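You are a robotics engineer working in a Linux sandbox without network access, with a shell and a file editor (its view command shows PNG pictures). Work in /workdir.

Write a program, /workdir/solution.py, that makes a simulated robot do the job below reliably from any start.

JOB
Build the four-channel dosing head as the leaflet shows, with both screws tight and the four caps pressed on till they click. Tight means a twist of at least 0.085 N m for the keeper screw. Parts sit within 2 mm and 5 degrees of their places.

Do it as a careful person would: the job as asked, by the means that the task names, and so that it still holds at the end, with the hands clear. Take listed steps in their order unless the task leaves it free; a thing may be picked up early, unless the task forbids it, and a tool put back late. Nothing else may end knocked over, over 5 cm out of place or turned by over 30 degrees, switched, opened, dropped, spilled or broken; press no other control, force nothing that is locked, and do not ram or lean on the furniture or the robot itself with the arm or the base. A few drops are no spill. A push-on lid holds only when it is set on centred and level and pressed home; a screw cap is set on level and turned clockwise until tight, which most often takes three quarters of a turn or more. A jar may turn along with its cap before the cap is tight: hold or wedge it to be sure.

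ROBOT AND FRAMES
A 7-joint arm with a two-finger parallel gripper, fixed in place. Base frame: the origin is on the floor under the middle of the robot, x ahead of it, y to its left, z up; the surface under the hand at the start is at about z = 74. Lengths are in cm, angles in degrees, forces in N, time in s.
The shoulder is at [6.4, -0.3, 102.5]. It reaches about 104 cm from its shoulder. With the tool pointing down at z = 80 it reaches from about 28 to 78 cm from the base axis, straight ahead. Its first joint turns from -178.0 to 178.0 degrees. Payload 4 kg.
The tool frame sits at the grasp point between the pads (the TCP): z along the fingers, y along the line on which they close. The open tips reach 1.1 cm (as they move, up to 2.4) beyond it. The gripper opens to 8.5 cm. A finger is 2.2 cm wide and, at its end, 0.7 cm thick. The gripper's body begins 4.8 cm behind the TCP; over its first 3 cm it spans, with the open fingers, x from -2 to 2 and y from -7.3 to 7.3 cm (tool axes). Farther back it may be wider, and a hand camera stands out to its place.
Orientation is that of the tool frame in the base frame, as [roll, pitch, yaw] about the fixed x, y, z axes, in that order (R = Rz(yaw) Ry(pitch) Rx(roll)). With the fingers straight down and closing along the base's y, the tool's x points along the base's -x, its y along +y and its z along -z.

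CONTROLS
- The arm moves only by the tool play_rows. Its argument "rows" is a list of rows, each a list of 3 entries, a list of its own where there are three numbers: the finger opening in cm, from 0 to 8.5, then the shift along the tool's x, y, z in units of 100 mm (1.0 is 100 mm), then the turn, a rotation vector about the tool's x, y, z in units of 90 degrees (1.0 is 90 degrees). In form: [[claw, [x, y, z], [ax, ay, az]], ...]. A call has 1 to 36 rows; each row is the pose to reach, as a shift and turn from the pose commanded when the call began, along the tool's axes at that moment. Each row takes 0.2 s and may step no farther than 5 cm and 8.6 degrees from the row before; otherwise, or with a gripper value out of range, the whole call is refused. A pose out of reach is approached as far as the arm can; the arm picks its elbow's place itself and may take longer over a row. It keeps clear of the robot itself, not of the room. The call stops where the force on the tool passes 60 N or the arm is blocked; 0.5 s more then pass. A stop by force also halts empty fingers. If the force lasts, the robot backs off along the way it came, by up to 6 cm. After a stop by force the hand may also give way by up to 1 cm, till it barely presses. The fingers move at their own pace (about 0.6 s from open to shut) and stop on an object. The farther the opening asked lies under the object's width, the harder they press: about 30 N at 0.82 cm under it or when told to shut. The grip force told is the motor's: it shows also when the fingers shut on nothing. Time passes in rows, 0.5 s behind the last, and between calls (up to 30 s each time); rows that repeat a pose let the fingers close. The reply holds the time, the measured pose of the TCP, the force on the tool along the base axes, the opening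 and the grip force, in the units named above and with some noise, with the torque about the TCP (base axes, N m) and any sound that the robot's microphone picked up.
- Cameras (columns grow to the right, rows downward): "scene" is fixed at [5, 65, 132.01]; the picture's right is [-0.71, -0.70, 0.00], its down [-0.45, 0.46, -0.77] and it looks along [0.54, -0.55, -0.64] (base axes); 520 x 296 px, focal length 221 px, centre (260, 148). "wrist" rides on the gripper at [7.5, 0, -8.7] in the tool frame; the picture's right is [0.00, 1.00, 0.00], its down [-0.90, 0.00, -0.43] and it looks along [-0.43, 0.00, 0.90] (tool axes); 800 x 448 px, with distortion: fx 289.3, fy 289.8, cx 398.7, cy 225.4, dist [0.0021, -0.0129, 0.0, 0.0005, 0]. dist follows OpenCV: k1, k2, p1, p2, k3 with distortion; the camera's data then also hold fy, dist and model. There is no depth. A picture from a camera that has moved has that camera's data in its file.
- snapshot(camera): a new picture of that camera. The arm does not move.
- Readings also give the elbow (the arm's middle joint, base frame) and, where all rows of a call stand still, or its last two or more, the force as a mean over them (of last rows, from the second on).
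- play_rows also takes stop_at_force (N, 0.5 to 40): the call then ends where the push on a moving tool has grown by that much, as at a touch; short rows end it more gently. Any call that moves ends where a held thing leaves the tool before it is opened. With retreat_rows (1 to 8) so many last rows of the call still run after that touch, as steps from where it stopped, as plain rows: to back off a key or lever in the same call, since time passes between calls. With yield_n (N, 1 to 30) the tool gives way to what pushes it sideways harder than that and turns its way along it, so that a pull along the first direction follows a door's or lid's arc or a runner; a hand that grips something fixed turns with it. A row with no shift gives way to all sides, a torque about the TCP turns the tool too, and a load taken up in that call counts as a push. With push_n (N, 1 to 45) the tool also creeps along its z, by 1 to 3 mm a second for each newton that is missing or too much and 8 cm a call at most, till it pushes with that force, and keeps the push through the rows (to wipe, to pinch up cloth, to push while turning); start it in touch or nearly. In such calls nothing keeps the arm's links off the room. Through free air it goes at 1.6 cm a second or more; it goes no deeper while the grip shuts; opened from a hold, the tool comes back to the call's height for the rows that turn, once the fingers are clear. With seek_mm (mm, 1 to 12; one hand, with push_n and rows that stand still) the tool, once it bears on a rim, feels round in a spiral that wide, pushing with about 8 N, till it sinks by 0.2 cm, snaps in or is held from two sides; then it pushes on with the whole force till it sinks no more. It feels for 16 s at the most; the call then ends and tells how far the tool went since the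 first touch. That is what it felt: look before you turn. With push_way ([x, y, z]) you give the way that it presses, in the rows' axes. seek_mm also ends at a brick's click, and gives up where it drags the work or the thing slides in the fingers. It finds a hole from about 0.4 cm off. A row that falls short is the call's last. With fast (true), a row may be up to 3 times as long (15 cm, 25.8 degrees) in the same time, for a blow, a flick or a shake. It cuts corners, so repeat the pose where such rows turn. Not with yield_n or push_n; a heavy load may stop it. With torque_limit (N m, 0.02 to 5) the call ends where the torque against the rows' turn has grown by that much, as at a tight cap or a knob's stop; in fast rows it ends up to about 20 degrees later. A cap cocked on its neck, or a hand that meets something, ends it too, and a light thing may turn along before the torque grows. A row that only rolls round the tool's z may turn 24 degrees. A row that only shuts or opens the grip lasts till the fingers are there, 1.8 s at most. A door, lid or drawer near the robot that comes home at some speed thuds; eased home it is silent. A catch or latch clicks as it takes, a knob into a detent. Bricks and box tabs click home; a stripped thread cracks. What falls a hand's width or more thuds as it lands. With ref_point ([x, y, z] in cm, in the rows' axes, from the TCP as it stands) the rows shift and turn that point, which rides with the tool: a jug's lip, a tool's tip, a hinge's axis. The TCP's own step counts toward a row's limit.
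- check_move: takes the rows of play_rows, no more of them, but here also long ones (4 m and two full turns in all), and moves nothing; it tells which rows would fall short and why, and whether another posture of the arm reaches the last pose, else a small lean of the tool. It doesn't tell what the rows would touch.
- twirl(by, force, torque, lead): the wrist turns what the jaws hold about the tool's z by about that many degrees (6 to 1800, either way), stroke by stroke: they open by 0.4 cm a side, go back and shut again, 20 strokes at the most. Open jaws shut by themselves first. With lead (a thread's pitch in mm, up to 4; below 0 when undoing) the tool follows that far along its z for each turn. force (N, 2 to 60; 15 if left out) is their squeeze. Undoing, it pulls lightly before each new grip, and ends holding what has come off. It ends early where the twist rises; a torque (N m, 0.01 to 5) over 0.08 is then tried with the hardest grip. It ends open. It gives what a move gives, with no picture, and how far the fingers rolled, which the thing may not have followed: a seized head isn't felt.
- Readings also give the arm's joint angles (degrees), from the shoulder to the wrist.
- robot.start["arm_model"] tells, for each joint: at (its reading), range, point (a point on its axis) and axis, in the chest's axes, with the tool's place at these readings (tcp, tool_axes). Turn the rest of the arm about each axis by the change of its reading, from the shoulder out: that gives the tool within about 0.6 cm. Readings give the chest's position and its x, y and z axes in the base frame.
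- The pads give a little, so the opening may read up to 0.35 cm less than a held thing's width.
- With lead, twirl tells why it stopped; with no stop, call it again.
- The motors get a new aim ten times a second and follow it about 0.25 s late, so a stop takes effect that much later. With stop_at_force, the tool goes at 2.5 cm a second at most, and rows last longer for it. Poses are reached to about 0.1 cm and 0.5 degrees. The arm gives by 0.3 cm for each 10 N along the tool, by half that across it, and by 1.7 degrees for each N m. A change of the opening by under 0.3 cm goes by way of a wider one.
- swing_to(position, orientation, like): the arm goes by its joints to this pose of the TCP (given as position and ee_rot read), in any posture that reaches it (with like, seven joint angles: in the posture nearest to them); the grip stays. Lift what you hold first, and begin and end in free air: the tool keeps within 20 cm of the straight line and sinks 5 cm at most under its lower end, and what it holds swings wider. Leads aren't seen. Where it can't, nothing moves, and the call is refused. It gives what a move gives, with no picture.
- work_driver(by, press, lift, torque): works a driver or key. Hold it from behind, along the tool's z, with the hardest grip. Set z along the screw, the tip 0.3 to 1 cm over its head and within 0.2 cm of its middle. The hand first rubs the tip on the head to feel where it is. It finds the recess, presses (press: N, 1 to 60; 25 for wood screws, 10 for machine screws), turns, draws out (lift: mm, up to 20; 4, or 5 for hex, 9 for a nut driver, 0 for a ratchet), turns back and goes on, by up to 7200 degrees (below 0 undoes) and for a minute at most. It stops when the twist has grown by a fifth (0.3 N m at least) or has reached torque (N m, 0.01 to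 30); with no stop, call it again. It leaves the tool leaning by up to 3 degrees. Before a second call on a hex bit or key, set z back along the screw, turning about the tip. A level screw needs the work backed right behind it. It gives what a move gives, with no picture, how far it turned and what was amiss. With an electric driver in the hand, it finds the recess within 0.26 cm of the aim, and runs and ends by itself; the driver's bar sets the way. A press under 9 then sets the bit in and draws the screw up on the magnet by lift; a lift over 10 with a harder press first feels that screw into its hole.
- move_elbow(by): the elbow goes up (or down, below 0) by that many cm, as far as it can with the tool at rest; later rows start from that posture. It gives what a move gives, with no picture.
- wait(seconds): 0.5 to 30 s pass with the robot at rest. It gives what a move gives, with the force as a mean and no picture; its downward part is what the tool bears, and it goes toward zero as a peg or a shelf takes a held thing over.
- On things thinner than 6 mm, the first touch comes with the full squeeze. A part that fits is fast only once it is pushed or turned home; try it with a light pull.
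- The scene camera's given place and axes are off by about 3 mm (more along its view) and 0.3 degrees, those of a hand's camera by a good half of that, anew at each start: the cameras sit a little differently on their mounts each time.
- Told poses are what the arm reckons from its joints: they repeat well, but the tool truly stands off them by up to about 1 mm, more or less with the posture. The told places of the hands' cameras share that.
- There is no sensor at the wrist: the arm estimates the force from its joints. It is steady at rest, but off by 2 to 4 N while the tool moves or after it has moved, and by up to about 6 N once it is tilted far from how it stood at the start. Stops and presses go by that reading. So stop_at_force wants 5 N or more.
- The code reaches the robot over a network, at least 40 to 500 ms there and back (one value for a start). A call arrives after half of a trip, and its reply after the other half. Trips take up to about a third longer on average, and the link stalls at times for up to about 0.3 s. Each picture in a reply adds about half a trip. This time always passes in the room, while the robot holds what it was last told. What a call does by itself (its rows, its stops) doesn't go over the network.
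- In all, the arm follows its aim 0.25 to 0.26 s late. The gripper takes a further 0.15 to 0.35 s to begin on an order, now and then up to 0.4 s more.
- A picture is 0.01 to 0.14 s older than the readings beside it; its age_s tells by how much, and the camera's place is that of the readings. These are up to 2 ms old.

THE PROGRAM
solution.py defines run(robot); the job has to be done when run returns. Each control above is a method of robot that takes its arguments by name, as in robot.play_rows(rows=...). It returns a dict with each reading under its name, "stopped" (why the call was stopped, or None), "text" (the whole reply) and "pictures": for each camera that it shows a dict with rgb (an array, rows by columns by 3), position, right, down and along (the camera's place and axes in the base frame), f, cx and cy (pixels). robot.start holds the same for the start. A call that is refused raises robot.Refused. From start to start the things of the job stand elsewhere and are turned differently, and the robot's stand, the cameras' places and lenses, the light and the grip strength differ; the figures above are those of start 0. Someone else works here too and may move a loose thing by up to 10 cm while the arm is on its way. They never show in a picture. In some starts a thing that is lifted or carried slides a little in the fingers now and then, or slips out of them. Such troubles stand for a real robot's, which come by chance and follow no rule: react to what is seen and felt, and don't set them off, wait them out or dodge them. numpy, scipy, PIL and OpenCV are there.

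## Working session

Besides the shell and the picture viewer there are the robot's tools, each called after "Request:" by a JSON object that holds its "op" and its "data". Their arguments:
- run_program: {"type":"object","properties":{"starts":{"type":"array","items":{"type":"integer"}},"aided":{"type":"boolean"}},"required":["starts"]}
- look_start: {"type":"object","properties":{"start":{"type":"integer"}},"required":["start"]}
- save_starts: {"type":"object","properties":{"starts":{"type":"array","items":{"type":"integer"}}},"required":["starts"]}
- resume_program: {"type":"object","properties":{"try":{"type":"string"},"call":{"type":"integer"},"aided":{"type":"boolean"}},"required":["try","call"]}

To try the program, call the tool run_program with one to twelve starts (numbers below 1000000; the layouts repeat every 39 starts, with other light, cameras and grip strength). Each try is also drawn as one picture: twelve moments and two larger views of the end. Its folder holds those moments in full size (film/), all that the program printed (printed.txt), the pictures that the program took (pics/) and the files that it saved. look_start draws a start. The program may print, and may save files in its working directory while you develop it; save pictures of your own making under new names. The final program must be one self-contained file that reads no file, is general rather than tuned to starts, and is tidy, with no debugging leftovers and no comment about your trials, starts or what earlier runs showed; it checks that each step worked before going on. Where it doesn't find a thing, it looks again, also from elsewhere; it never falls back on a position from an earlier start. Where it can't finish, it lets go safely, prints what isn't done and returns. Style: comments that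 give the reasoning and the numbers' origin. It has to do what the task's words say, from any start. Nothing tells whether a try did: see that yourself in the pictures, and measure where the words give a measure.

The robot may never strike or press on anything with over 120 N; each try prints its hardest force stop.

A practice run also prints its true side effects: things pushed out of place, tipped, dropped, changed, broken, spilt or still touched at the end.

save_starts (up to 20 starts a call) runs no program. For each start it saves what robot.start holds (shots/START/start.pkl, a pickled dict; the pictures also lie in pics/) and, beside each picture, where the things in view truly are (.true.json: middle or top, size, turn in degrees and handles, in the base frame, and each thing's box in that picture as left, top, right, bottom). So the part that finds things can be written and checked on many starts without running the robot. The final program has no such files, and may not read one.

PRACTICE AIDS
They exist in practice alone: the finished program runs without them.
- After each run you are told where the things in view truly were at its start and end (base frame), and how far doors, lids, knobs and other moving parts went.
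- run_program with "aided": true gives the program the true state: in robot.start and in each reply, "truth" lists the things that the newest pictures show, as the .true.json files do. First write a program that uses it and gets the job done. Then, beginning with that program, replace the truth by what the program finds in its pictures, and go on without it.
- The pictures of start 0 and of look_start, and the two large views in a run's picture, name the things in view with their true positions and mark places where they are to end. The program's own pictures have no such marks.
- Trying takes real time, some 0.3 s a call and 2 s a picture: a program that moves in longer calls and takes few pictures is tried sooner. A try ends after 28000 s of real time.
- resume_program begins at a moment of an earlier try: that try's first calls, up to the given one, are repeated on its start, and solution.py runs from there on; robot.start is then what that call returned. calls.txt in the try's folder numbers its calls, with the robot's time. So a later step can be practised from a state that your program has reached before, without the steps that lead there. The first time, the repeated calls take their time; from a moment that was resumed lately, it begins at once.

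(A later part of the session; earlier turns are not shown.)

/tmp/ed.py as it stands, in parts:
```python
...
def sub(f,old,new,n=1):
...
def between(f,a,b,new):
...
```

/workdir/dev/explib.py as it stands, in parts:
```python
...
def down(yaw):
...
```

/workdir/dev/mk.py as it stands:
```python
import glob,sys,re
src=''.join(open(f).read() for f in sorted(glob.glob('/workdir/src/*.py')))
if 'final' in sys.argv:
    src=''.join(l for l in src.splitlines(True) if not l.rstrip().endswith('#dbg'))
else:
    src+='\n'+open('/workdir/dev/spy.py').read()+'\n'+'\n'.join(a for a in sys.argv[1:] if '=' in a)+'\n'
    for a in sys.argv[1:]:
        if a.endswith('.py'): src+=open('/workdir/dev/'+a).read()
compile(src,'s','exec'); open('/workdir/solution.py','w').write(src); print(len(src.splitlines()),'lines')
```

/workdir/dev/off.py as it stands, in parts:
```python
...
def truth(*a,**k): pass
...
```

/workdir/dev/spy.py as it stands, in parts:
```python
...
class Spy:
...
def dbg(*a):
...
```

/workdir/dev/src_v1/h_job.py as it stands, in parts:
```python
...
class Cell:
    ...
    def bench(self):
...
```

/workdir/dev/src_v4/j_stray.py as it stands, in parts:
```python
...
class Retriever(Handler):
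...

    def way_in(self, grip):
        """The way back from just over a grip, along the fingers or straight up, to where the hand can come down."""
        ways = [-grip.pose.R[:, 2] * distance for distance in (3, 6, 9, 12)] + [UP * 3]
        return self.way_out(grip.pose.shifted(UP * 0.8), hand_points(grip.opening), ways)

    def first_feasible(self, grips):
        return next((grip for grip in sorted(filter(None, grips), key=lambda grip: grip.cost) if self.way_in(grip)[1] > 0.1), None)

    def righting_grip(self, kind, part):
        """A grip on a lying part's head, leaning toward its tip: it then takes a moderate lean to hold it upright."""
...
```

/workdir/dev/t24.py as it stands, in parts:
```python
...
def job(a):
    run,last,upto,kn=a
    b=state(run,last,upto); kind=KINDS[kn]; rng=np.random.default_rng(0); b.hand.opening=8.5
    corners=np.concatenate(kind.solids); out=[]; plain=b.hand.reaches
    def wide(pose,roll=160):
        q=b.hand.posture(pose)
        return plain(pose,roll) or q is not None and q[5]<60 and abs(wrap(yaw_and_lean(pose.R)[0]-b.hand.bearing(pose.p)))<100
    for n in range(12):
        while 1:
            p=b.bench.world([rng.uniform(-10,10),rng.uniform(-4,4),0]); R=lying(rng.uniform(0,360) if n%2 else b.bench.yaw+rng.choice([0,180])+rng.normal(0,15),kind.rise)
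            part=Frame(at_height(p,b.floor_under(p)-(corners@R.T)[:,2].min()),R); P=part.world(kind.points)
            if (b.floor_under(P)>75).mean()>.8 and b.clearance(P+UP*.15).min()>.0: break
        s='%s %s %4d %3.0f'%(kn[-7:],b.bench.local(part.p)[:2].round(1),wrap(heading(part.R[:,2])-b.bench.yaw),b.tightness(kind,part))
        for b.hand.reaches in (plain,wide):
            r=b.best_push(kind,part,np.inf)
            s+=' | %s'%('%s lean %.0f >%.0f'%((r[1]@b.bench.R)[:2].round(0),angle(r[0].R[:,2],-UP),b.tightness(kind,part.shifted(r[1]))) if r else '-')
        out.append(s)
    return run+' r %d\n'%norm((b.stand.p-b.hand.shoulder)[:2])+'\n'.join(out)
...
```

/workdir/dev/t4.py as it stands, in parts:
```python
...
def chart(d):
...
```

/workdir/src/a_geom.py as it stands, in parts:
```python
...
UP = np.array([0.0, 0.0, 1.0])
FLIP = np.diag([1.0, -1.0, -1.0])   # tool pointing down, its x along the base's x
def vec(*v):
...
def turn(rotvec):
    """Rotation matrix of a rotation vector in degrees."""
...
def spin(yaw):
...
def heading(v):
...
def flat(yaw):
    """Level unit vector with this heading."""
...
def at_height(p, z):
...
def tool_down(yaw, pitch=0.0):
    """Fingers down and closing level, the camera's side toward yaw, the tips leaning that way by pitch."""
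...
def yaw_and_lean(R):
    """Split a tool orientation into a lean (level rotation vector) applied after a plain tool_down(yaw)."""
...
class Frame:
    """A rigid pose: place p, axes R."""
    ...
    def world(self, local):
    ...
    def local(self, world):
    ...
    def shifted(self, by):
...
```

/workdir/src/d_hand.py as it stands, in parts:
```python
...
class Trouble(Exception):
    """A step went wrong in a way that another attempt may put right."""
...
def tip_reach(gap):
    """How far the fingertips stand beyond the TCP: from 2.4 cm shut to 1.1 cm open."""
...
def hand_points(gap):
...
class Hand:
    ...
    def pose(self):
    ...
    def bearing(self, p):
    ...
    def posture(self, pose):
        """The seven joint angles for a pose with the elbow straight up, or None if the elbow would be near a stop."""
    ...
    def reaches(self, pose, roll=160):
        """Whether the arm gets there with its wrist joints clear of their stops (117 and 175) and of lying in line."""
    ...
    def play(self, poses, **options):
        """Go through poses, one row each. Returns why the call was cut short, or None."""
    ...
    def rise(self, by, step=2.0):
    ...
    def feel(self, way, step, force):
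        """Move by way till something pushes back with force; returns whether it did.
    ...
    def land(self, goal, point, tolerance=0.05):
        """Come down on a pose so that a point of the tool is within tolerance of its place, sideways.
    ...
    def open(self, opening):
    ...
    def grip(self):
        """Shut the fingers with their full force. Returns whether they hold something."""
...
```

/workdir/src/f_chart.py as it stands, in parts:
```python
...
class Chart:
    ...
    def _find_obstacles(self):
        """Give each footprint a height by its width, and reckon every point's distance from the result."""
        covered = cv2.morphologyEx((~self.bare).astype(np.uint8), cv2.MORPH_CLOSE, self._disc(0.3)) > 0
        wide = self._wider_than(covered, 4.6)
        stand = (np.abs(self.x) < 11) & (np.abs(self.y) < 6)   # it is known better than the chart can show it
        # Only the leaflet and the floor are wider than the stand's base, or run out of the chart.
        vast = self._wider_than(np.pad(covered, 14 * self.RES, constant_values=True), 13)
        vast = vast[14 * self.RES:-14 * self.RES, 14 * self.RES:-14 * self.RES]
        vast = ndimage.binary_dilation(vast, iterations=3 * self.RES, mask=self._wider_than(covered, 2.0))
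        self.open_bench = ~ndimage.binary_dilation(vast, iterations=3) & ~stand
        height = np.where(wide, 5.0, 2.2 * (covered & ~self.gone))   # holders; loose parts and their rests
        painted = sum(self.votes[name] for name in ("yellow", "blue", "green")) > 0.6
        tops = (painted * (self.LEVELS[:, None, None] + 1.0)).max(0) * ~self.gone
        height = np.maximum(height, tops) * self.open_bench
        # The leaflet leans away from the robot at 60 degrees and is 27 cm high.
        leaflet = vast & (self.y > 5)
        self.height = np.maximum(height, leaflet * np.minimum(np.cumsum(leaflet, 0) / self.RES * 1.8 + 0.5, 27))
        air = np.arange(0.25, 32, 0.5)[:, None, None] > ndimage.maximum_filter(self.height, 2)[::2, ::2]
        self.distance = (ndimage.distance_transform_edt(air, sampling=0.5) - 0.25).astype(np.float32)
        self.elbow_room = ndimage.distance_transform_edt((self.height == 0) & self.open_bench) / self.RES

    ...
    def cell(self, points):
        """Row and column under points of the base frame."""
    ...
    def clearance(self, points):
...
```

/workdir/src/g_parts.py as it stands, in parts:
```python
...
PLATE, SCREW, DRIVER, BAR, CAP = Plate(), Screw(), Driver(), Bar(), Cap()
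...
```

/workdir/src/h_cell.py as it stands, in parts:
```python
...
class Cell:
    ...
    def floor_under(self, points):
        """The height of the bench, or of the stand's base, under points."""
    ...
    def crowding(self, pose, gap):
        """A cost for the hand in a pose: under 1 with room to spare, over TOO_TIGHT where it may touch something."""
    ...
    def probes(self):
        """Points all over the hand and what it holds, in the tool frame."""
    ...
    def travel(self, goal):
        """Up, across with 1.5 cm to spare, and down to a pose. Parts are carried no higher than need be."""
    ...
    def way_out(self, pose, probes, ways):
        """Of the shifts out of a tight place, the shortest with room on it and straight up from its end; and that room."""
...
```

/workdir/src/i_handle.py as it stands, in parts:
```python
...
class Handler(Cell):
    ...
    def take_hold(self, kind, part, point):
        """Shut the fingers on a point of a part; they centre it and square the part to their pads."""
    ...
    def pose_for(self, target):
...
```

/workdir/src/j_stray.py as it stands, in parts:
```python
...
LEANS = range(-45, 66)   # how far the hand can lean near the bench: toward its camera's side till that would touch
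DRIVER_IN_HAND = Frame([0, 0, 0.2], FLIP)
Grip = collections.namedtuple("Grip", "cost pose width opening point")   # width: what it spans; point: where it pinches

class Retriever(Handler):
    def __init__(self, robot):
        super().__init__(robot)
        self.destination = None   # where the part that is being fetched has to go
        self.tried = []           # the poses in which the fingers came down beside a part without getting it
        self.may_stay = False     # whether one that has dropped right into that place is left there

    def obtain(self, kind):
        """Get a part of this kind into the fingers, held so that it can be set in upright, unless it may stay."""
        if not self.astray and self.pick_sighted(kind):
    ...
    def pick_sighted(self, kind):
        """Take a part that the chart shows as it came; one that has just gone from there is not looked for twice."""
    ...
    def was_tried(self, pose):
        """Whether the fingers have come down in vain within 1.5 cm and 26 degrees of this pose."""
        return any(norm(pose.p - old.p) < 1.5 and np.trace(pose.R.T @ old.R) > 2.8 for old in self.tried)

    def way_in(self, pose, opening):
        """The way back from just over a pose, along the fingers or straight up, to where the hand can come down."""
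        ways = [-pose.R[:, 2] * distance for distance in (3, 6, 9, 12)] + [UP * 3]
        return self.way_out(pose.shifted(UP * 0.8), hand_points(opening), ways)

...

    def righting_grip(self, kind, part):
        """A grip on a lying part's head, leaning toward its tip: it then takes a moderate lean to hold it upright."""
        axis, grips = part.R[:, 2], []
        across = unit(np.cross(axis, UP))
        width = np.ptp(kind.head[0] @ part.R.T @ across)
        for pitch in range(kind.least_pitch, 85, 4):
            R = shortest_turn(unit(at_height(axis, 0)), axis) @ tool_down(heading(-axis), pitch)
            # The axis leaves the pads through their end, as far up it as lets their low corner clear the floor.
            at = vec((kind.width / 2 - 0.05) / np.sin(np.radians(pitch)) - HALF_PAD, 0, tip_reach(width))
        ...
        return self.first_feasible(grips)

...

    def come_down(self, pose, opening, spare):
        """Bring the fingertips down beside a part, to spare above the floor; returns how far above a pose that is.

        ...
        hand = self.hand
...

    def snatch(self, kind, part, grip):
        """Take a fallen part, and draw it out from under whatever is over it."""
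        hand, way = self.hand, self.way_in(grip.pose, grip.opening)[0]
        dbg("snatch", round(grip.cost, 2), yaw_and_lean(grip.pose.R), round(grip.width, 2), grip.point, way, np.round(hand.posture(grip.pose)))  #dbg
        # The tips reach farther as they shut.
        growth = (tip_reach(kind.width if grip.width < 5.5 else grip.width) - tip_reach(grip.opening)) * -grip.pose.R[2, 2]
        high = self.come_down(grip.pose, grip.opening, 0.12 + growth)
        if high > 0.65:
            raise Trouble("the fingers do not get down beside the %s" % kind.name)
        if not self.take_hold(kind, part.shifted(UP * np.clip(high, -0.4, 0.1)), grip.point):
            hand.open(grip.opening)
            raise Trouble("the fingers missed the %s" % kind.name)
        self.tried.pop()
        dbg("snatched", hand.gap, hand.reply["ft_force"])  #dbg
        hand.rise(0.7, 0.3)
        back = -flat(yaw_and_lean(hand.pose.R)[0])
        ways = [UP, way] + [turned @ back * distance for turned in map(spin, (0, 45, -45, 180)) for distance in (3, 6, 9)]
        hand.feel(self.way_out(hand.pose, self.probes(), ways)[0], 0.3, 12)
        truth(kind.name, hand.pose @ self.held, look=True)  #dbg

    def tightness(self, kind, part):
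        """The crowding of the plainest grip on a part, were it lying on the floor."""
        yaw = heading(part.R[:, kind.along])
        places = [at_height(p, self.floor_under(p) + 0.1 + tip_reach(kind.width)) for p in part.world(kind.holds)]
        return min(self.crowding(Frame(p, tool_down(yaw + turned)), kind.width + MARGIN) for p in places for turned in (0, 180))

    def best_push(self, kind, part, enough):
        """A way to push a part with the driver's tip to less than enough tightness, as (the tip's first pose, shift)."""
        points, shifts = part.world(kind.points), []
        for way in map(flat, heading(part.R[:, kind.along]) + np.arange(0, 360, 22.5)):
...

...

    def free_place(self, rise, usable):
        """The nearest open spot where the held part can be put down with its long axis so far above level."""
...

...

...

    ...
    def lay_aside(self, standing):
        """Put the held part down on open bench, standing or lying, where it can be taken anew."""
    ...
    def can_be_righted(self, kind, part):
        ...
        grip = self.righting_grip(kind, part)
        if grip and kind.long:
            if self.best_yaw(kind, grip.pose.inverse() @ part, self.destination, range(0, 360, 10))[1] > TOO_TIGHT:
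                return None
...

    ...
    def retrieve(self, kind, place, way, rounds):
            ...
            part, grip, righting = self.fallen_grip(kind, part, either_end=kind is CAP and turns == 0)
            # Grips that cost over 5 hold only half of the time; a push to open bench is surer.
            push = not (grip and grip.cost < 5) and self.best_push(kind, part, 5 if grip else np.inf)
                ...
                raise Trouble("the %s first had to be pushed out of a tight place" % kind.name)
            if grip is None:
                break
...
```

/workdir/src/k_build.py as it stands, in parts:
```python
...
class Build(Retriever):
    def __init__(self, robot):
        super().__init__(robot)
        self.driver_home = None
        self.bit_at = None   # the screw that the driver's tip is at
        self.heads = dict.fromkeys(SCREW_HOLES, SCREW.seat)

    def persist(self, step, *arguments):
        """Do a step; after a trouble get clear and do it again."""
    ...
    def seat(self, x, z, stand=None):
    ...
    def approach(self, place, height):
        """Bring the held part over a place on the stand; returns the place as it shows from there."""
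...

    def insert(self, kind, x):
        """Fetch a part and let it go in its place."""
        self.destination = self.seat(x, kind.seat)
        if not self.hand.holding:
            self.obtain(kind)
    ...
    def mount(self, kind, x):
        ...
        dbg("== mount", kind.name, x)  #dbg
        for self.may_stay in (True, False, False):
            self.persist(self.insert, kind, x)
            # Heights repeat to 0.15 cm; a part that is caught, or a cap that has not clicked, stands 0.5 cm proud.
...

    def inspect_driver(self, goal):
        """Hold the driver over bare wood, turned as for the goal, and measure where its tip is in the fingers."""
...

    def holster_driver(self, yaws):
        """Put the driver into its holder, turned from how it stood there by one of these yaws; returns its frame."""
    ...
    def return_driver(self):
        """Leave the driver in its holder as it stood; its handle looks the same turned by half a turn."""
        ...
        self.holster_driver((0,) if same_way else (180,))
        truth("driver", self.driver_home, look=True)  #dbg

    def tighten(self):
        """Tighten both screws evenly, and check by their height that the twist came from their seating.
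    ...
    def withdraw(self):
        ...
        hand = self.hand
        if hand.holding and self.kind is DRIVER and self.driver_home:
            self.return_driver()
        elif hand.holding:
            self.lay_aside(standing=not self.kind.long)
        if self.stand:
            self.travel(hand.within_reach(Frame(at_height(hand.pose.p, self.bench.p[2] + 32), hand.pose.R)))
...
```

```bash
cd /workdir; cat > /tmp/e5.py <<'E'
import sys,re; sys.path.insert(0,'/tmp')
from ed import *
j='j_stray.py'; k='k_build.py'
between(j,'    def come_down(self','    def tightness(','''    def snatch(self, kind, part, grip):
        """Take a fallen part, and draw it out from under whatever is over it."""
        hand, way = self.hand, self.way_in(grip)[0]
        dbg("snatch", round(grip.cost, 2), yaw_and_lean(grip.pose.R), round(grip.width, 2), grip.point, way, np.round(hand.posture(grip.pose)))  #dbg
        self.tried.append(grip.pose)
        hand.opening = grip.opening
        self.travel(grip.pose.shifted(UP * 0.8 + way))
        if hand.feel(grip.pose.p + UP * 0.8 - hand.pose.p, 0.3, 9):
            raise Trouble("something is in the way of the fingers")
        # The floor is felt for, as the part's height is known less well; the tips reach farther as they shut.
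        growth = (tip_reach(kind.width if grip.width < 5.5 else grip.width) - tip_reach(hand.opening)) * -grip.pose.R[2, 2]
        if hand.feel(grip.pose.p - UP * (0.35 + growth) - hand.pose.p, 0.08, 5):
            hand.rise(0.12 + growth)
            dbg("touched", hand.pose.p - grip.pose.p)  #dbg
            if hand.pose.p[2] - grip.pose.p[2] > 0.65:
                raise Trouble("the fingers do not get down beside the %s" % kind.name)
            part = part.shifted(UP * np.clip(hand.pose.p[2] - grip.pose.p[2], -0.4, 0.1))
        if not self.take_hold(kind, part, grip.point):
            hand.open(grip.opening)
            raise Trouble("the fingers missed the %s" % kind.name)
        self.tried.pop()
        dbg("snatched", hand.gap, hand.reply["ft_force"])  #dbg
        hand.rise(0.7, 0.3)
        back = -flat(yaw_and_lean(hand.pose.R)[0])
        ways = [UP, way] + [turned @ back * distance for turned in map(spin, (0, 45, -45, 180)) for distance in (3, 6, 9)]
        hand.feel(self.way_out(hand.pose, self.probes(), ways)[0], 0.3, 12)
        truth(kind.name, hand.pose @ self.held, look=True)  #dbg

''')
between(j,'    def way_in(self','    def righting_grip(','''    def way_in(self, grip):
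        """The way back from just over a grip, along the fingers or straight up, to where the hand can come down."""
        ways = [-grip.pose.R[:, 2] * distance for distance in (3, 6, 9, 12)] + [UP * 3]
        return self.way_out(grip.pose.shifted(UP * 0.8), hand_points(grip.opening), ways)

    def first_feasible(self, grips):
        return next((grip for grip in sorted(filter(None, grips), key=lambda grip: grip.cost) if self.way_in(grip)[1] > 0.1), None)

''')
between(j,'    def best_push(self','    def free_place(','''    def shifts_to_room(self, kind, part, enough):
        """Free ways to shift a part to less than enough tightness, as (way, length), the best first."""
        points, shifts = part.world(kind.points), []
        for way in map(flat, heading(part.R[:, kind.along]) + np.arange(0, 360, 22.5)):
            for length in (1.5, 3, 4.5, 6, 8, 10, 12, 15):
                there = points + way * length
                if self.clearance(there + UP * 0.4).min() < -0.1 or self.chart.brink[self.chart.cell(there)].any():
                    break
                shifts.append((self.tightness(kind, part.shifted(way * length)), way, length))
        return [(way, length) for tightness, way, length in sorted(shifts, key=lambda s: np.log(s[0] + 1) + s[2] / 20)
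                if tightness < enough]

    def best_push(self, kind, part, enough):
        """A way to make such a shift with the driver's shaft, as (the tool's first pose, the shift), or None."""
        points, shaft = part.world(kind.points), np.outer(np.arange(0, 7.5, 0.3), UP)
        leans = [turn(flat(side) * lean) for lean in (0, 12, 24, 35, 45) for side in range(0, 360, 30 if lean else 360)]
        for (way, length), point, lean in itertools.product(self.shifts_to_room(kind, part, enough), part.world(kind.holds), leans):
            line = at_height(point, max(self.floor_under(point) + 0.3, point[2] - 0.45)) + shaft @ lean.T
            # The shaft, 0.23 cm in radius, starts 0.35 cm behind the first of the part that lies in its way.
            apart = line[:, None] - points
            ahead = apart @ way
            met = (apart ** 2).sum(-1) - ahead ** 2 < 0.4 ** 2
            line = line - way * (ahead[met].max(initial=-99) + 0.58)
            steps = np.outer(np.linspace(0, length, 2 + int(length / 0.5)), way)
            swept = (line + steps[:, None]).reshape(-1, 3)
            if not met.any() or self.clearance(swept + UP * 0.3).min() < 0.45 or (self.floor_under(swept) > swept[:, 2]).any():
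                continue
            for R in (lean @ tool_down(yaw) for yaw in range(0, 360, 30)):
                start = Frame(line[0] - R @ DRIVER_TIP, R)
                poses = [start.shifted(step) for step in steps[::3]] + [start.shifted(steps[i] - R[:, 2] * 9) for i in (0, -1)]
                if not self.was_tried(start) and all(self.hand.reaches(q) and self.crowding(q, DRIVER.width) < 3 for q in poses):
                    return start, way * length
        return None

    def fish(self, start, shift):
        """Push a part with the driver, which goes in and out along its shaft. Returns False if the driver is not at hand."""
        hand, back = self.hand, -9 * start.R[:, 2]
        dbg("fish", self.bench.local(start.world(DRIVER_TIP)), shift @ self.bench.R, yaw_and_lean(start.R), np.round(hand.posture(start)))  #dbg
        if not self.pick_sighted(DRIVER):
            return False
        self.driver_home = self.source
        self.tried.append(start)
        self.inspect_driver(Frame(start.p, tool_down(hand.bearing(start.p))))
        start = start.shifted(start.R @ (DRIVER_TIP - self.held.world(DRIVER.tip)))
        self.travel(start.shifted(back))
        hand.land(start.shifted(back * 0.9), DRIVER_TIP, 0.1)
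        hand.feel(start.p - hand.pose.p, 0.2, 5)
        dbg("fish in", hand.pose.p - start.p, hand.reply["ft_force"])  #dbg
        hand.feel(shift, 0.2, 5)
        dbg("fished", hand.pose.p - start.p - shift, hand.reply["ft_force"])  #dbg
        hand.feel(back, 0.5, 12)
        return True

''')
sub(j,'DRIVER_IN_HAND = Frame([0, 0, 0.2], FLIP)\n','DRIVER_TIP = vec(0, 0, tip_reach(DRIVER.width) - DRIVER.depth + DRIVER.length)   # in the tool frame, when it is well held\n')
between(j,'            # Grips that cost over 5','            if grip is None:','''            # Grips that cost over 6 hold only half of the time; a push to open bench is surer.
            if kind is not DRIVER and not (grip and grip.cost + 2 * len(self.tried) < 6):
                push = self.best_push(kind, part, min(self.tightness(kind, part) - 3, 5) if grip else np.inf)
                if push and self.fish(*push):
                    raise Trouble("the %s first had to be pushed out of a tight place" % kind.name)
''')
sub(j,'''        self.tried = []           # the poses in which the fingers came down beside a part without getting it
        self.may_stay = False     # whether one that has dropped right into that place is left there
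''','''        self.may_stay = False     # whether one that has dropped right into that place is left there
        self.tried = []           # the poses in which the hand has gone for that part without getting it
        self.driver_home = None   # how the driver stood in its holder, while it is out
''')
sub(j,'"""Whether the fingers have come down in vain within 1.5 cm and 26 degrees of this pose."""','"""Whether the hand has been within 1.5 cm and 26 degrees of this pose in vain."""')
sub(j,'        if grip and kind.long:\n','        if grip and kind.long and self.destination:\n')
sub('f_chart.py','''        height = np.where(wide,''','''        self.brink = ndimage.binary_dilation(vast, iterations=4 * self.RES)   # nothing is pushed so near the bench's edge
        height = np.where(wide,''')
# inspect_driver moves to Handler
s=open('/workdir/src/'+k).read(); a=s.index('    def inspect_driver('); b=s.index('    def holster_driver(')
ins=s[a:b]; open('/workdir/src/'+k,'w').write(s[:a]+s[b:])
open('/workdir/src/i_handle.py','a').write('\n'+ins.rstrip('\n')+'\n')
sub(k,'''        self.driver_home = None
        self.bit_at''','''        self.bit_at''')
sub(k,'''    def insert(self, kind, x):
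        """Fetch a part and let it go in its place."""
        self.destination = self.seat(x, kind.seat)
''','''    def insert(self, kind, x, may_stay):
        """Fetch a part and let it go in its place."""
        if self.driver_home:   # it has been used to push the part free
            self.return_driver()
            self.astray = True
        self.destination, self.may_stay = self.seat(x, kind.seat), may_stay
''')
sub(k,'''        for self.may_stay in (True, False, False):
            self.persist(self.insert, kind, x)''','''        self.tried = []
        for may_stay in (True, False, False):
            self.persist(self.insert, kind, x, may_stay)''')
sub(k,'''        truth("driver", self.driver_home, look=True)  #dbg
''','''        truth("driver", self.driver_home, look=True)  #dbg
        self.driver_home = None
''')
sub(k,'''        if hand.holding and self.kind is DRIVER and self.driver_home:
            self.return_driver()
        elif hand.holding:
            self.lay_aside(standing=not self.kind.long)
''','''        if hand.holding and not (self.kind is DRIVER and self.driver_home):
            self.lay_aside(standing=not self.kind.long)
        elif hand.holding:
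            self.return_driver()
''') if 0 else None
E
python /tmp/e5.py; python dev/mk.py; cd dev; sed -i 's/for b.hand.reaches in (plain,wide)/for b.hand.reaches in (plain,)/' t24.py; OMP_NUM_THREADS=1 timeout 500 python t24.py | awk '/>[0-9]$/{g++;next}{print} END{print g,"good"}';  OMP_NUM_THREADS=1 python t23.py | grep -v now
```

```text
2234 lines
025_start1 r 55
025_start37 r 43
plunger [-3.8 -0.1] -168  60 | [1. 0.] lean 45 >63
plunger [-0.1  0.2]   12  66 | [1. 0.] lean 24 >65
025_start5 r 54
 barrel [-3.6  0.8]  166  66 | [-10.  -6.] lean 45 >13
025_start37 r 43
cap [4.6 0.3]  -18  82 | [-1. -1.] lean 24 >71
cap [2.9 0.9]  168  83 | [ 1. -1.] lean 24 >60
cap [4.4 0.2]    5  57 | [1. 0.] lean 45 >63
cap [-2.8  0.6]   20  80 | [-1. -1.] lean 45 >77
41 good
025_start1 yellow plunger [-1.   2.8  2.4] -175 bearing 100 radius 58
  grip None
  push [1.7 2.1 1.9] [2.4 7.6 0. ] yaw 105 lean 12 then 0.0
  8.0s
025_start37 yellow plunger [-2.8  2.7  2.5] 179 bearing 81 radius 46
  grip None
  push [-2.2  1.1  2. ] [0.1 8.  0. ] yaw 90 lean 35 then 0.0
  6.8s
025_start5 yellow barrel [ 4.8 -1.5  2.6] -35 bearing 84 radius 53
  grip None
  push [ 3.9 -2.4  2.1] [0.3 1.5 0. ] yaw 45 lean 35 then 68.0
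  7.1s
025_start5 yellow barrel [1.6 4.4 2.6] -5 bearing 88 radius 59
  grip 8.682984574074348
  push [0.1 3.  2.1] [2.8 5.3 0. ] yaw 45 lean 0 then 0.0
  4.9s
025_start38 blue barrel [-6.8 -7.5  1. ] 177 bearing 109 radius 49
  grip 6.669849693863699
  push [ 1.4 -7.9  0.5] [-15.    0.7   0. ] yaw 45 lean 0 then 0.0
  4.8s
```

```bash
cd /workdir; cat > dev/fisht.py <<'E'

def run(robot):
    robot=Spy(robot); b=Build(robot); h=b.hand
    rng=np.random.default_rng(int(abs(robot.start['position'][0])*1000)+SEED)
    armed=[False]; approach=b.approach
    def appr(place,height):
        if not armed[0] or not b.sure: return approach(place,height)
        armed[0]=False; k=b.kind
        for _ in range(3000):
            side=rng.choice([-1,1]); tip=b.stand.world([rng.uniform(-6,6),side*rng.uniform(1.2,3.6),-7.3+(0 if k.long else rng.uniform(0,5))])
            R=b.stand.R@turn([-side*rng.uniform(0,16),rng.choice([-1,1])*rng.uniform(10,22),0])@spin(rng.uniform(0,360))
            part=Frame(tip+R[:,2]*k.length,R); pose=b.pose_for(part); way=R[:,2]*7
            P=pose.world(b.probes())
            if h.reaches(pose) and h.reaches(pose.shifted(way)) and b.crowding(pose,5)<3 and all(b.clearance(P+way*f).min()>.15 for f in (0,.2,.4,.6,.8,1)): break
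        else: return approach(place,height)
        b.travel(pose.shifted(way)); h.feel(-way,.4,9); h.open(5); h.play([h.pose]*3); h.feel(way,.5,12)
        dbg('DROP',k.name,b.bench.local(tip))
        raise Trouble('the part slipped out of the fingers')
    b.approach=appr
    skip={'tightening','screw 2','drive bar','cap 2','cap 3','cap 4','cap 1'}
    for w,f in b.steps():
        if w in skip: continue
        armed[0]=w is not None and w!='keeper plate' and rng.random()<P
        try: f()
        except Unfinished as r:
            dbg('GAVE UP',w,r); b.astray=True
            if h.holding and b.kind is not DRIVER: h.open(4)
            if w is None: break
            if w[:-2] in('barrel','plunger'): skip|={'plunger '+w[-1],'cap '+w[-1]}
            if w=='keeper plate': skip|={'screw 1','screw 2','tightening'}
    b.persist(b.withdraw)
E
python dev/mk.py fisht.py SEED=1 P=0.6
```

```text
2266 lines
```

Request:
{"op": "run_program", "data": {"starts": [2,9,20,27], "aided": true}}

```text
start 2: the program ran to its end; ended at 2255 s after 702 calls; force stops 0; side effects: none; picture: runs/026_start2/film.png
truly, at the start (base frame, cm): wide syringe barrel middle [66.2, 18.8, 78.2], turned -80.0 degrees; wide plunger middle [61.4, -27.1, 78.6], turned -96.0 degrees; narrow syringe barrel middle [64.9, 26.3, 78.2], turned -80.0 degrees; narrow plunger middle [62.1, -19.5, 78.6], turned -96.0 degrees; narrow syringe barrel middle [65.6, 22.6, 78.2], turned -80.0 degrees; narrow plunger middle [61.7, -23.3, 78.6], turned -96.0 degrees; wide syringe barrel middle [66.8, 15.1, 78.2], turned -80.0 degrees; keeper plate middle [42.5, 27.9, 74.3], turned 103.0 degrees; drive bar middle [40.1, 5.7, 75.7], turned -88.0 degrees; retaining cap middle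 [70.4, -22.2, 74.7], turned 71.0 degrees; retaining cap middle [74.1, -27.6, 74.7], turned -79.0 degrees; retaining cap middle [58.7, -39.4, 74.7], turned -51.0 degrees; retaining cap middle [38.7, -15.1, 74.7], turned 59.0 degrees; keeper screw middle [53.2, -18.4, 75.0], turned 21.0 degrees; green hex driver middle [46.4, -22.8, 79.7], turned 2.0 degrees; screw holder middle [46.4, -18.8, 75.7], turned -88.0 degrees
truly, at the end (base frame, cm): wide syringe barrel middle [53.5, -4.5, 81.0], turned -163.0 degrees; wide plunger middle [53.5, -4.6, 83.8], turned -135.0 degrees; keeper plate middle [53.5, 0.0, 83.8], turned -90.0 degrees; drive bar middle [40.1, 5.7, 75.7], turned -88.0 degrees; retaining cap middle [70.4, -22.2, 74.7], turned 71.0 degrees; retaining cap middle [74.1, -27.6, 74.7], turned -79.0 degrees; retaining cap middle [58.7, -39.4, 74.7], turned -51.0 degrees; retaining cap middle [38.7, -15.1, 74.7], turned 59.0 degrees; keeper screw middle [53.2, -18.4, 75.0], turned 21.0 degrees; green hex driver middle [46.6, -22.9, 79.7], turned 2.0 degrees; plunger holder middle [61.5, -25.2, 75.9], turned -96.0 degrees; head stand middle [53.5, 0.0, 81.8], turned -90.0 degrees; screw holder middle [46.5, -18.9, 75.7], turned -88.0 degrees; leaflet middle [86.3, -1.4, 87.3], turned -90.0 degrees; plate rest middle [40.1, 5.7, 74.6], turned -88.0 degrees
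Trying again: the part slipped out of the fingers
Trying again: the blue barrel first had to be pushed out of a tight place
Trying again: the part slipped out of the fingers
Trying again: something is in the way of the fingers
Trying again: the yellow barrel first had to be pushed out of a tight place
Trying again: the part slipped out of the fingers
Trying again: the part slipped out of the fingers
Trying again: the part slipped out of the fingers

start 9: the program ran to its end; ended at 2043 s after 733 calls; force stops 0; side effects: none; picture: runs/026_start9/film.png
truly, at the start (base frame, cm): wide syringe barrel middle [39.3, 62.5, 78.2], turned -51.0 degrees; wide plunger middle [74.7, 28.9, 78.6], turned -42.0 degrees; narrow syringe barrel middle [34.5, 68.4, 78.2], turned -51.0 degrees; narrow syringe barrel middle [36.9, 65.5, 78.2], turned -51.0 degrees; narrow plunger middle [71.9, 31.4, 78.6], turned -42.0 degrees; wide syringe barrel middle [41.7, 59.5, 78.2], turned -51.0 degrees; wide plunger middle [77.6, 26.4, 78.6], turned -42.0 degrees; keeper plate middle [20.6, 58.7, 75.5], turned -96.0 degrees; drive bar middle [35.1, 36.0, 75.7], turned -32.0 degrees; retaining cap middle [74.4, 20.6, 74.7], turned -54.0 degrees; keeper screw middle [37.2, 50.3, 75.0], turned 0.0 degrees; plate rest middle [24.0, 53.6, 74.6], turned -70.0 degrees; plate rest middle [35.1, 36.0, 74.6], turned -32.0 degrees; head stand middle [48.4, 41.4, 81.8], turned -45.0 degrees; barrel holder middle [38.1, 64.0, 76.5], turned -51.0 degrees
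truly, at the end (base frame, cm): wide syringe barrel middle [51.6, 38.2, 81.0], turned -152.0 degrees; wide plunger middle [51.6, 38.3, 83.8], turned 54.0 degrees; keeper plate middle [48.5, 41.4, 83.8], turned 135.0 degrees; drive bar middle [33.0, 34.8, 75.7], turned -50.0 degrees; retaining cap middle [74.4, 20.6, 74.7], turned -54.0 degrees; retaining cap middle [71.1, 11.8, 74.7], turned 103.0 degrees; retaining cap middle [53.2, 13.2, 74.7], turned -162.0 degrees; keeper screw middle [69.0, 6.4, 75.0], turned -147.0 degrees; keeper screw middle [43.6, 46.3, 84.2], turned 62.0 degrees; green hex driver middle [63.2, 22.8, 79.7], turned 45.0 degrees; plunger holder middle [73.3, 30.2, 75.9], turned -42.0 degrees; leaflet middle [72.3, 56.5, 87.3], turned -45.0 degrees; screw holder middle [60.5, 25.7, 75.7], turned -46.0 degrees; head stand middle [48.5, 41.4, 81.8], turned -45.0 degrees
Trying again: the part slipped out of the fingers
Trying again: the part slipped out of the fingers
Trying again: the blue barrel first had to be pushed out of a tight place
Trying again: the part slipped out of the fingers
Trying again: the part slipped out of the fingers
Trying again: the part slipped out of the fingers
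Trying again: the part slipped out of the fingers
Trying again: the fingers do not get down beside the blue plunger
Trying again: the part slipped out of the fingers

start 20: the program ran to its end; ended at 2914 s after 964 calls; force stops 0; side effects: none; picture: runs/026_start20/film.png
truly, at the start (base frame, cm): wide syringe barrel middle [60.1, 49.4, 78.2], turned -99.0 degrees; wide plunger middle [59.5, 4.0, 78.6], turned -86.0 degrees; narrow syringe barrel middle [61.3, 56.9, 78.2], turned -99.0 degrees; narrow plunger middle [58.9, 11.6, 78.6], turned -86.0 degrees; narrow syringe barrel middle [60.7, 53.1, 78.2], turned -99.0 degrees; narrow plunger middle [59.2, 7.8, 78.6], turned -86.0 degrees; wide syringe barrel middle [59.5, 45.6, 78.2], turned -99.0 degrees; wide plunger middle [59.7, 0.2, 78.6], turned -86.0 degrees; keeper plate middle [44.2, 48.1, 75.1], turned -25.0 degrees; drive bar middle [35.7, 25.7, 75.7], turned -94.0 degrees; retaining cap middle [33.8, -6.7, 74.7], turned 24.0 degrees; retaining cap middle [59.3, -10.3, 74.7], turned 34.0 degrees; retaining cap middle [29.2, 13.0, 74.7], turned -99.0 degrees; keeper screw middle [58.2, 19.6, 75.0], turned -31.0 degrees; keeper screw middle [72.1, 8.2, 75.0], turned 40.0 degrees; green hex driver middle [35.0, 1.3, 79.7], turned -7.0 degrees
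truly, at the end (base frame, cm): wide syringe barrel middle [48.6, 29.5, 81.0], turned 102.0 degrees; wide plunger middle [48.6, 20.5, 83.8], turned -55.0 degrees; narrow syringe barrel middle [48.6, 26.6, 81.0], turned -125.0 degrees; narrow plunger middle [48.6, 26.5, 83.8], turned -87.0 degrees; narrow syringe barrel middle [48.6, 23.5, 81.0], turned 150.0 degrees; narrow plunger middle [48.6, 23.5, 83.8], turned -91.0 degrees; wide syringe barrel middle [48.6, 20.5, 81.0], turned 22.0 degrees; wide plunger middle [48.6, 29.5, 83.8], turned -76.0 degrees; keeper plate middle [48.6, 25.0, 83.8], turned 91.0 degrees; drive bar middle [35.7, 25.7, 75.7], turned -94.0 degrees; retaining cap middle [33.8, -6.7, 74.7], turned 24.0 degrees; retaining cap middle [59.3, -10.3, 74.7], turned 34.0 degrees; retaining cap middle [77.3, 3.9, 74.7], turned -34.0 degrees; retaining cap middle [29.2, 13.0, 74.7], turned -99.0 degrees; keeper screw middle [61.6, 20.2, 74.4], turned 121.0 degrees; keeper screw middle [48.5, 31.9, 84.2], turned -135.0 degrees
Trying again: the part slipped out of the fingers
Trying again: the part slipped out of the fingers
Trying again: the part slipped out of the fingers
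Trying again: the fingers missed the yellow barrel
Trying again: the part slipped out of the fingers
Trying again: the part slipped out of the fingers
Trying again: the fingers missed the yellow plunger
Trying again: the fingers missed the yellow plunger
Trying again: the part slipped out of the fingers
Trying again: the part slipped out of the fingers
Trying again: the part slipped out of the fingers

start 27: the program ran to its end; ended at 4631 s after 1468 calls; force stops 0; side effects: none; picture: runs/026_start27/film.png
truly, at the start (base frame, cm): wide syringe barrel middle [37.1, 50.5, 78.2], turned -40.0 degrees; wide plunger middle [70.3, 17.2, 78.6], turned -60.0 degrees; narrow syringe barrel middle [31.2, 55.4, 78.2], turned -40.0 degrees; narrow plunger middle [66.5, 23.8, 78.6], turned -60.0 degrees; narrow syringe barrel middle [34.1, 52.9, 78.2], turned -40.0 degrees; narrow plunger middle [68.4, 20.5, 78.6], turned -60.0 degrees; wide syringe barrel middle [40.0, 48.0, 78.2], turned -40.0 degrees; wide plunger middle [72.2, 13.9, 78.6], turned -60.0 degrees; keeper plate middle [40.0, 68.8, 74.3], turned -53.0 degrees; drive bar middle [37.8, 23.4, 75.7], turned -37.0 degrees; retaining cap middle [45.9, 8.5, 74.7], turned -109.0 degrees; retaining cap middle [33.4, 16.7, 74.7], turned 146.0 degrees; retaining cap middle [56.7, 33.8, 74.7], turned 2.0 degrees; keeper screw middle [82.0, 15.5, 75.0], turned 111.0 degrees; keeper screw middle [50.7, 37.7, 75.0], turned 107.0 degrees; plate rest middle [27.9, 45.6, 74.6], turned -45.0 degrees
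truly, at the end (base frame, cm): wide syringe barrel middle [48.1, 27.5, 81.0], turned -123.0 degrees; wide plunger middle [43.2, 22.9, 74.7], turned -137.0 degrees; narrow syringe barrel middle [37.7, 26.5, 74.8], turned -135.0 degrees; narrow plunger middle [66.5, 23.8, 78.6], turned -61.0 degrees; narrow syringe barrel middle [34.1, 52.9, 78.2], turned -40.0 degrees; narrow plunger middle [68.4, 20.5, 78.6], turned -61.0 degrees; wide plunger middle [41.7, 33.9, 83.8], turned -50.0 degrees; keeper plate middle [44.9, 30.7, 83.8], turned 135.0 degrees; drive bar middle [38.0, 23.3, 75.7], turned -45.0 degrees; retaining cap middle [45.9, 8.5, 74.7], turned -109.0 degrees; retaining cap middle [33.4, 16.7, 74.7], turned 146.0 degrees; retaining cap middle [67.6, 4.3, 74.7], turned -87.0 degrees; retaining cap middle [56.7, 33.8, 74.7], turned 2.0 degrees; keeper screw middle [50.7, 39.0, 74.4], turned 145.0 degrees; green hex driver middle [60.2, 4.2, 79.7], turned 47.0 degrees; plunger holder middle [69.3, 18.9, 75.9], turned -61.0 degrees
Trying again: the part slipped out of the fingers
Trying again: the part slipped out of the fingers
Trying again: the part slipped out of the fingers
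Trying again: something is in the way of the fingers
Trying again: something is in the way of the fingers
Trying again: something is in the way of the fingers
Trying again: something is in the way of the fingers
Trying again: something is in the way of the fingers
Trying again: something is in the way of the fingers
Trying again: something is in the way of the fingers
Trying again: something is in the way of the fingers
Trying again: something is in the way of the fingers
Trying again: something is in the way of the fingers
Trying again: something is in the way of the fingers
Trying again: something is in the way of the fingers
Trying again: something is in the way of the fingers
Trying again: something is in the way of the fingers
Trying again: something is in the way of the fingers
Trying again: something is in the way of the fingers
Trying again: something is in the way of the fingers
Trying again: the part slipped out of the fingers
Trying again: the part slipped out of the fingers
Trying again: the screw first had to be pushed out of a tight place
Trying again: the screw first had to be pushed out of a tight place
Trying again: the part slipped out of the fingers
Trying again: the blue plunger first had to be pushed out of a tight place
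Trying again: something is in the way of the fingers
Trying again: something is in the way of the fingers
Trying again: something is in the way of the fingers
Trying again: something is in the way of the fingers
Trying again: something is in the way of the fingers
```

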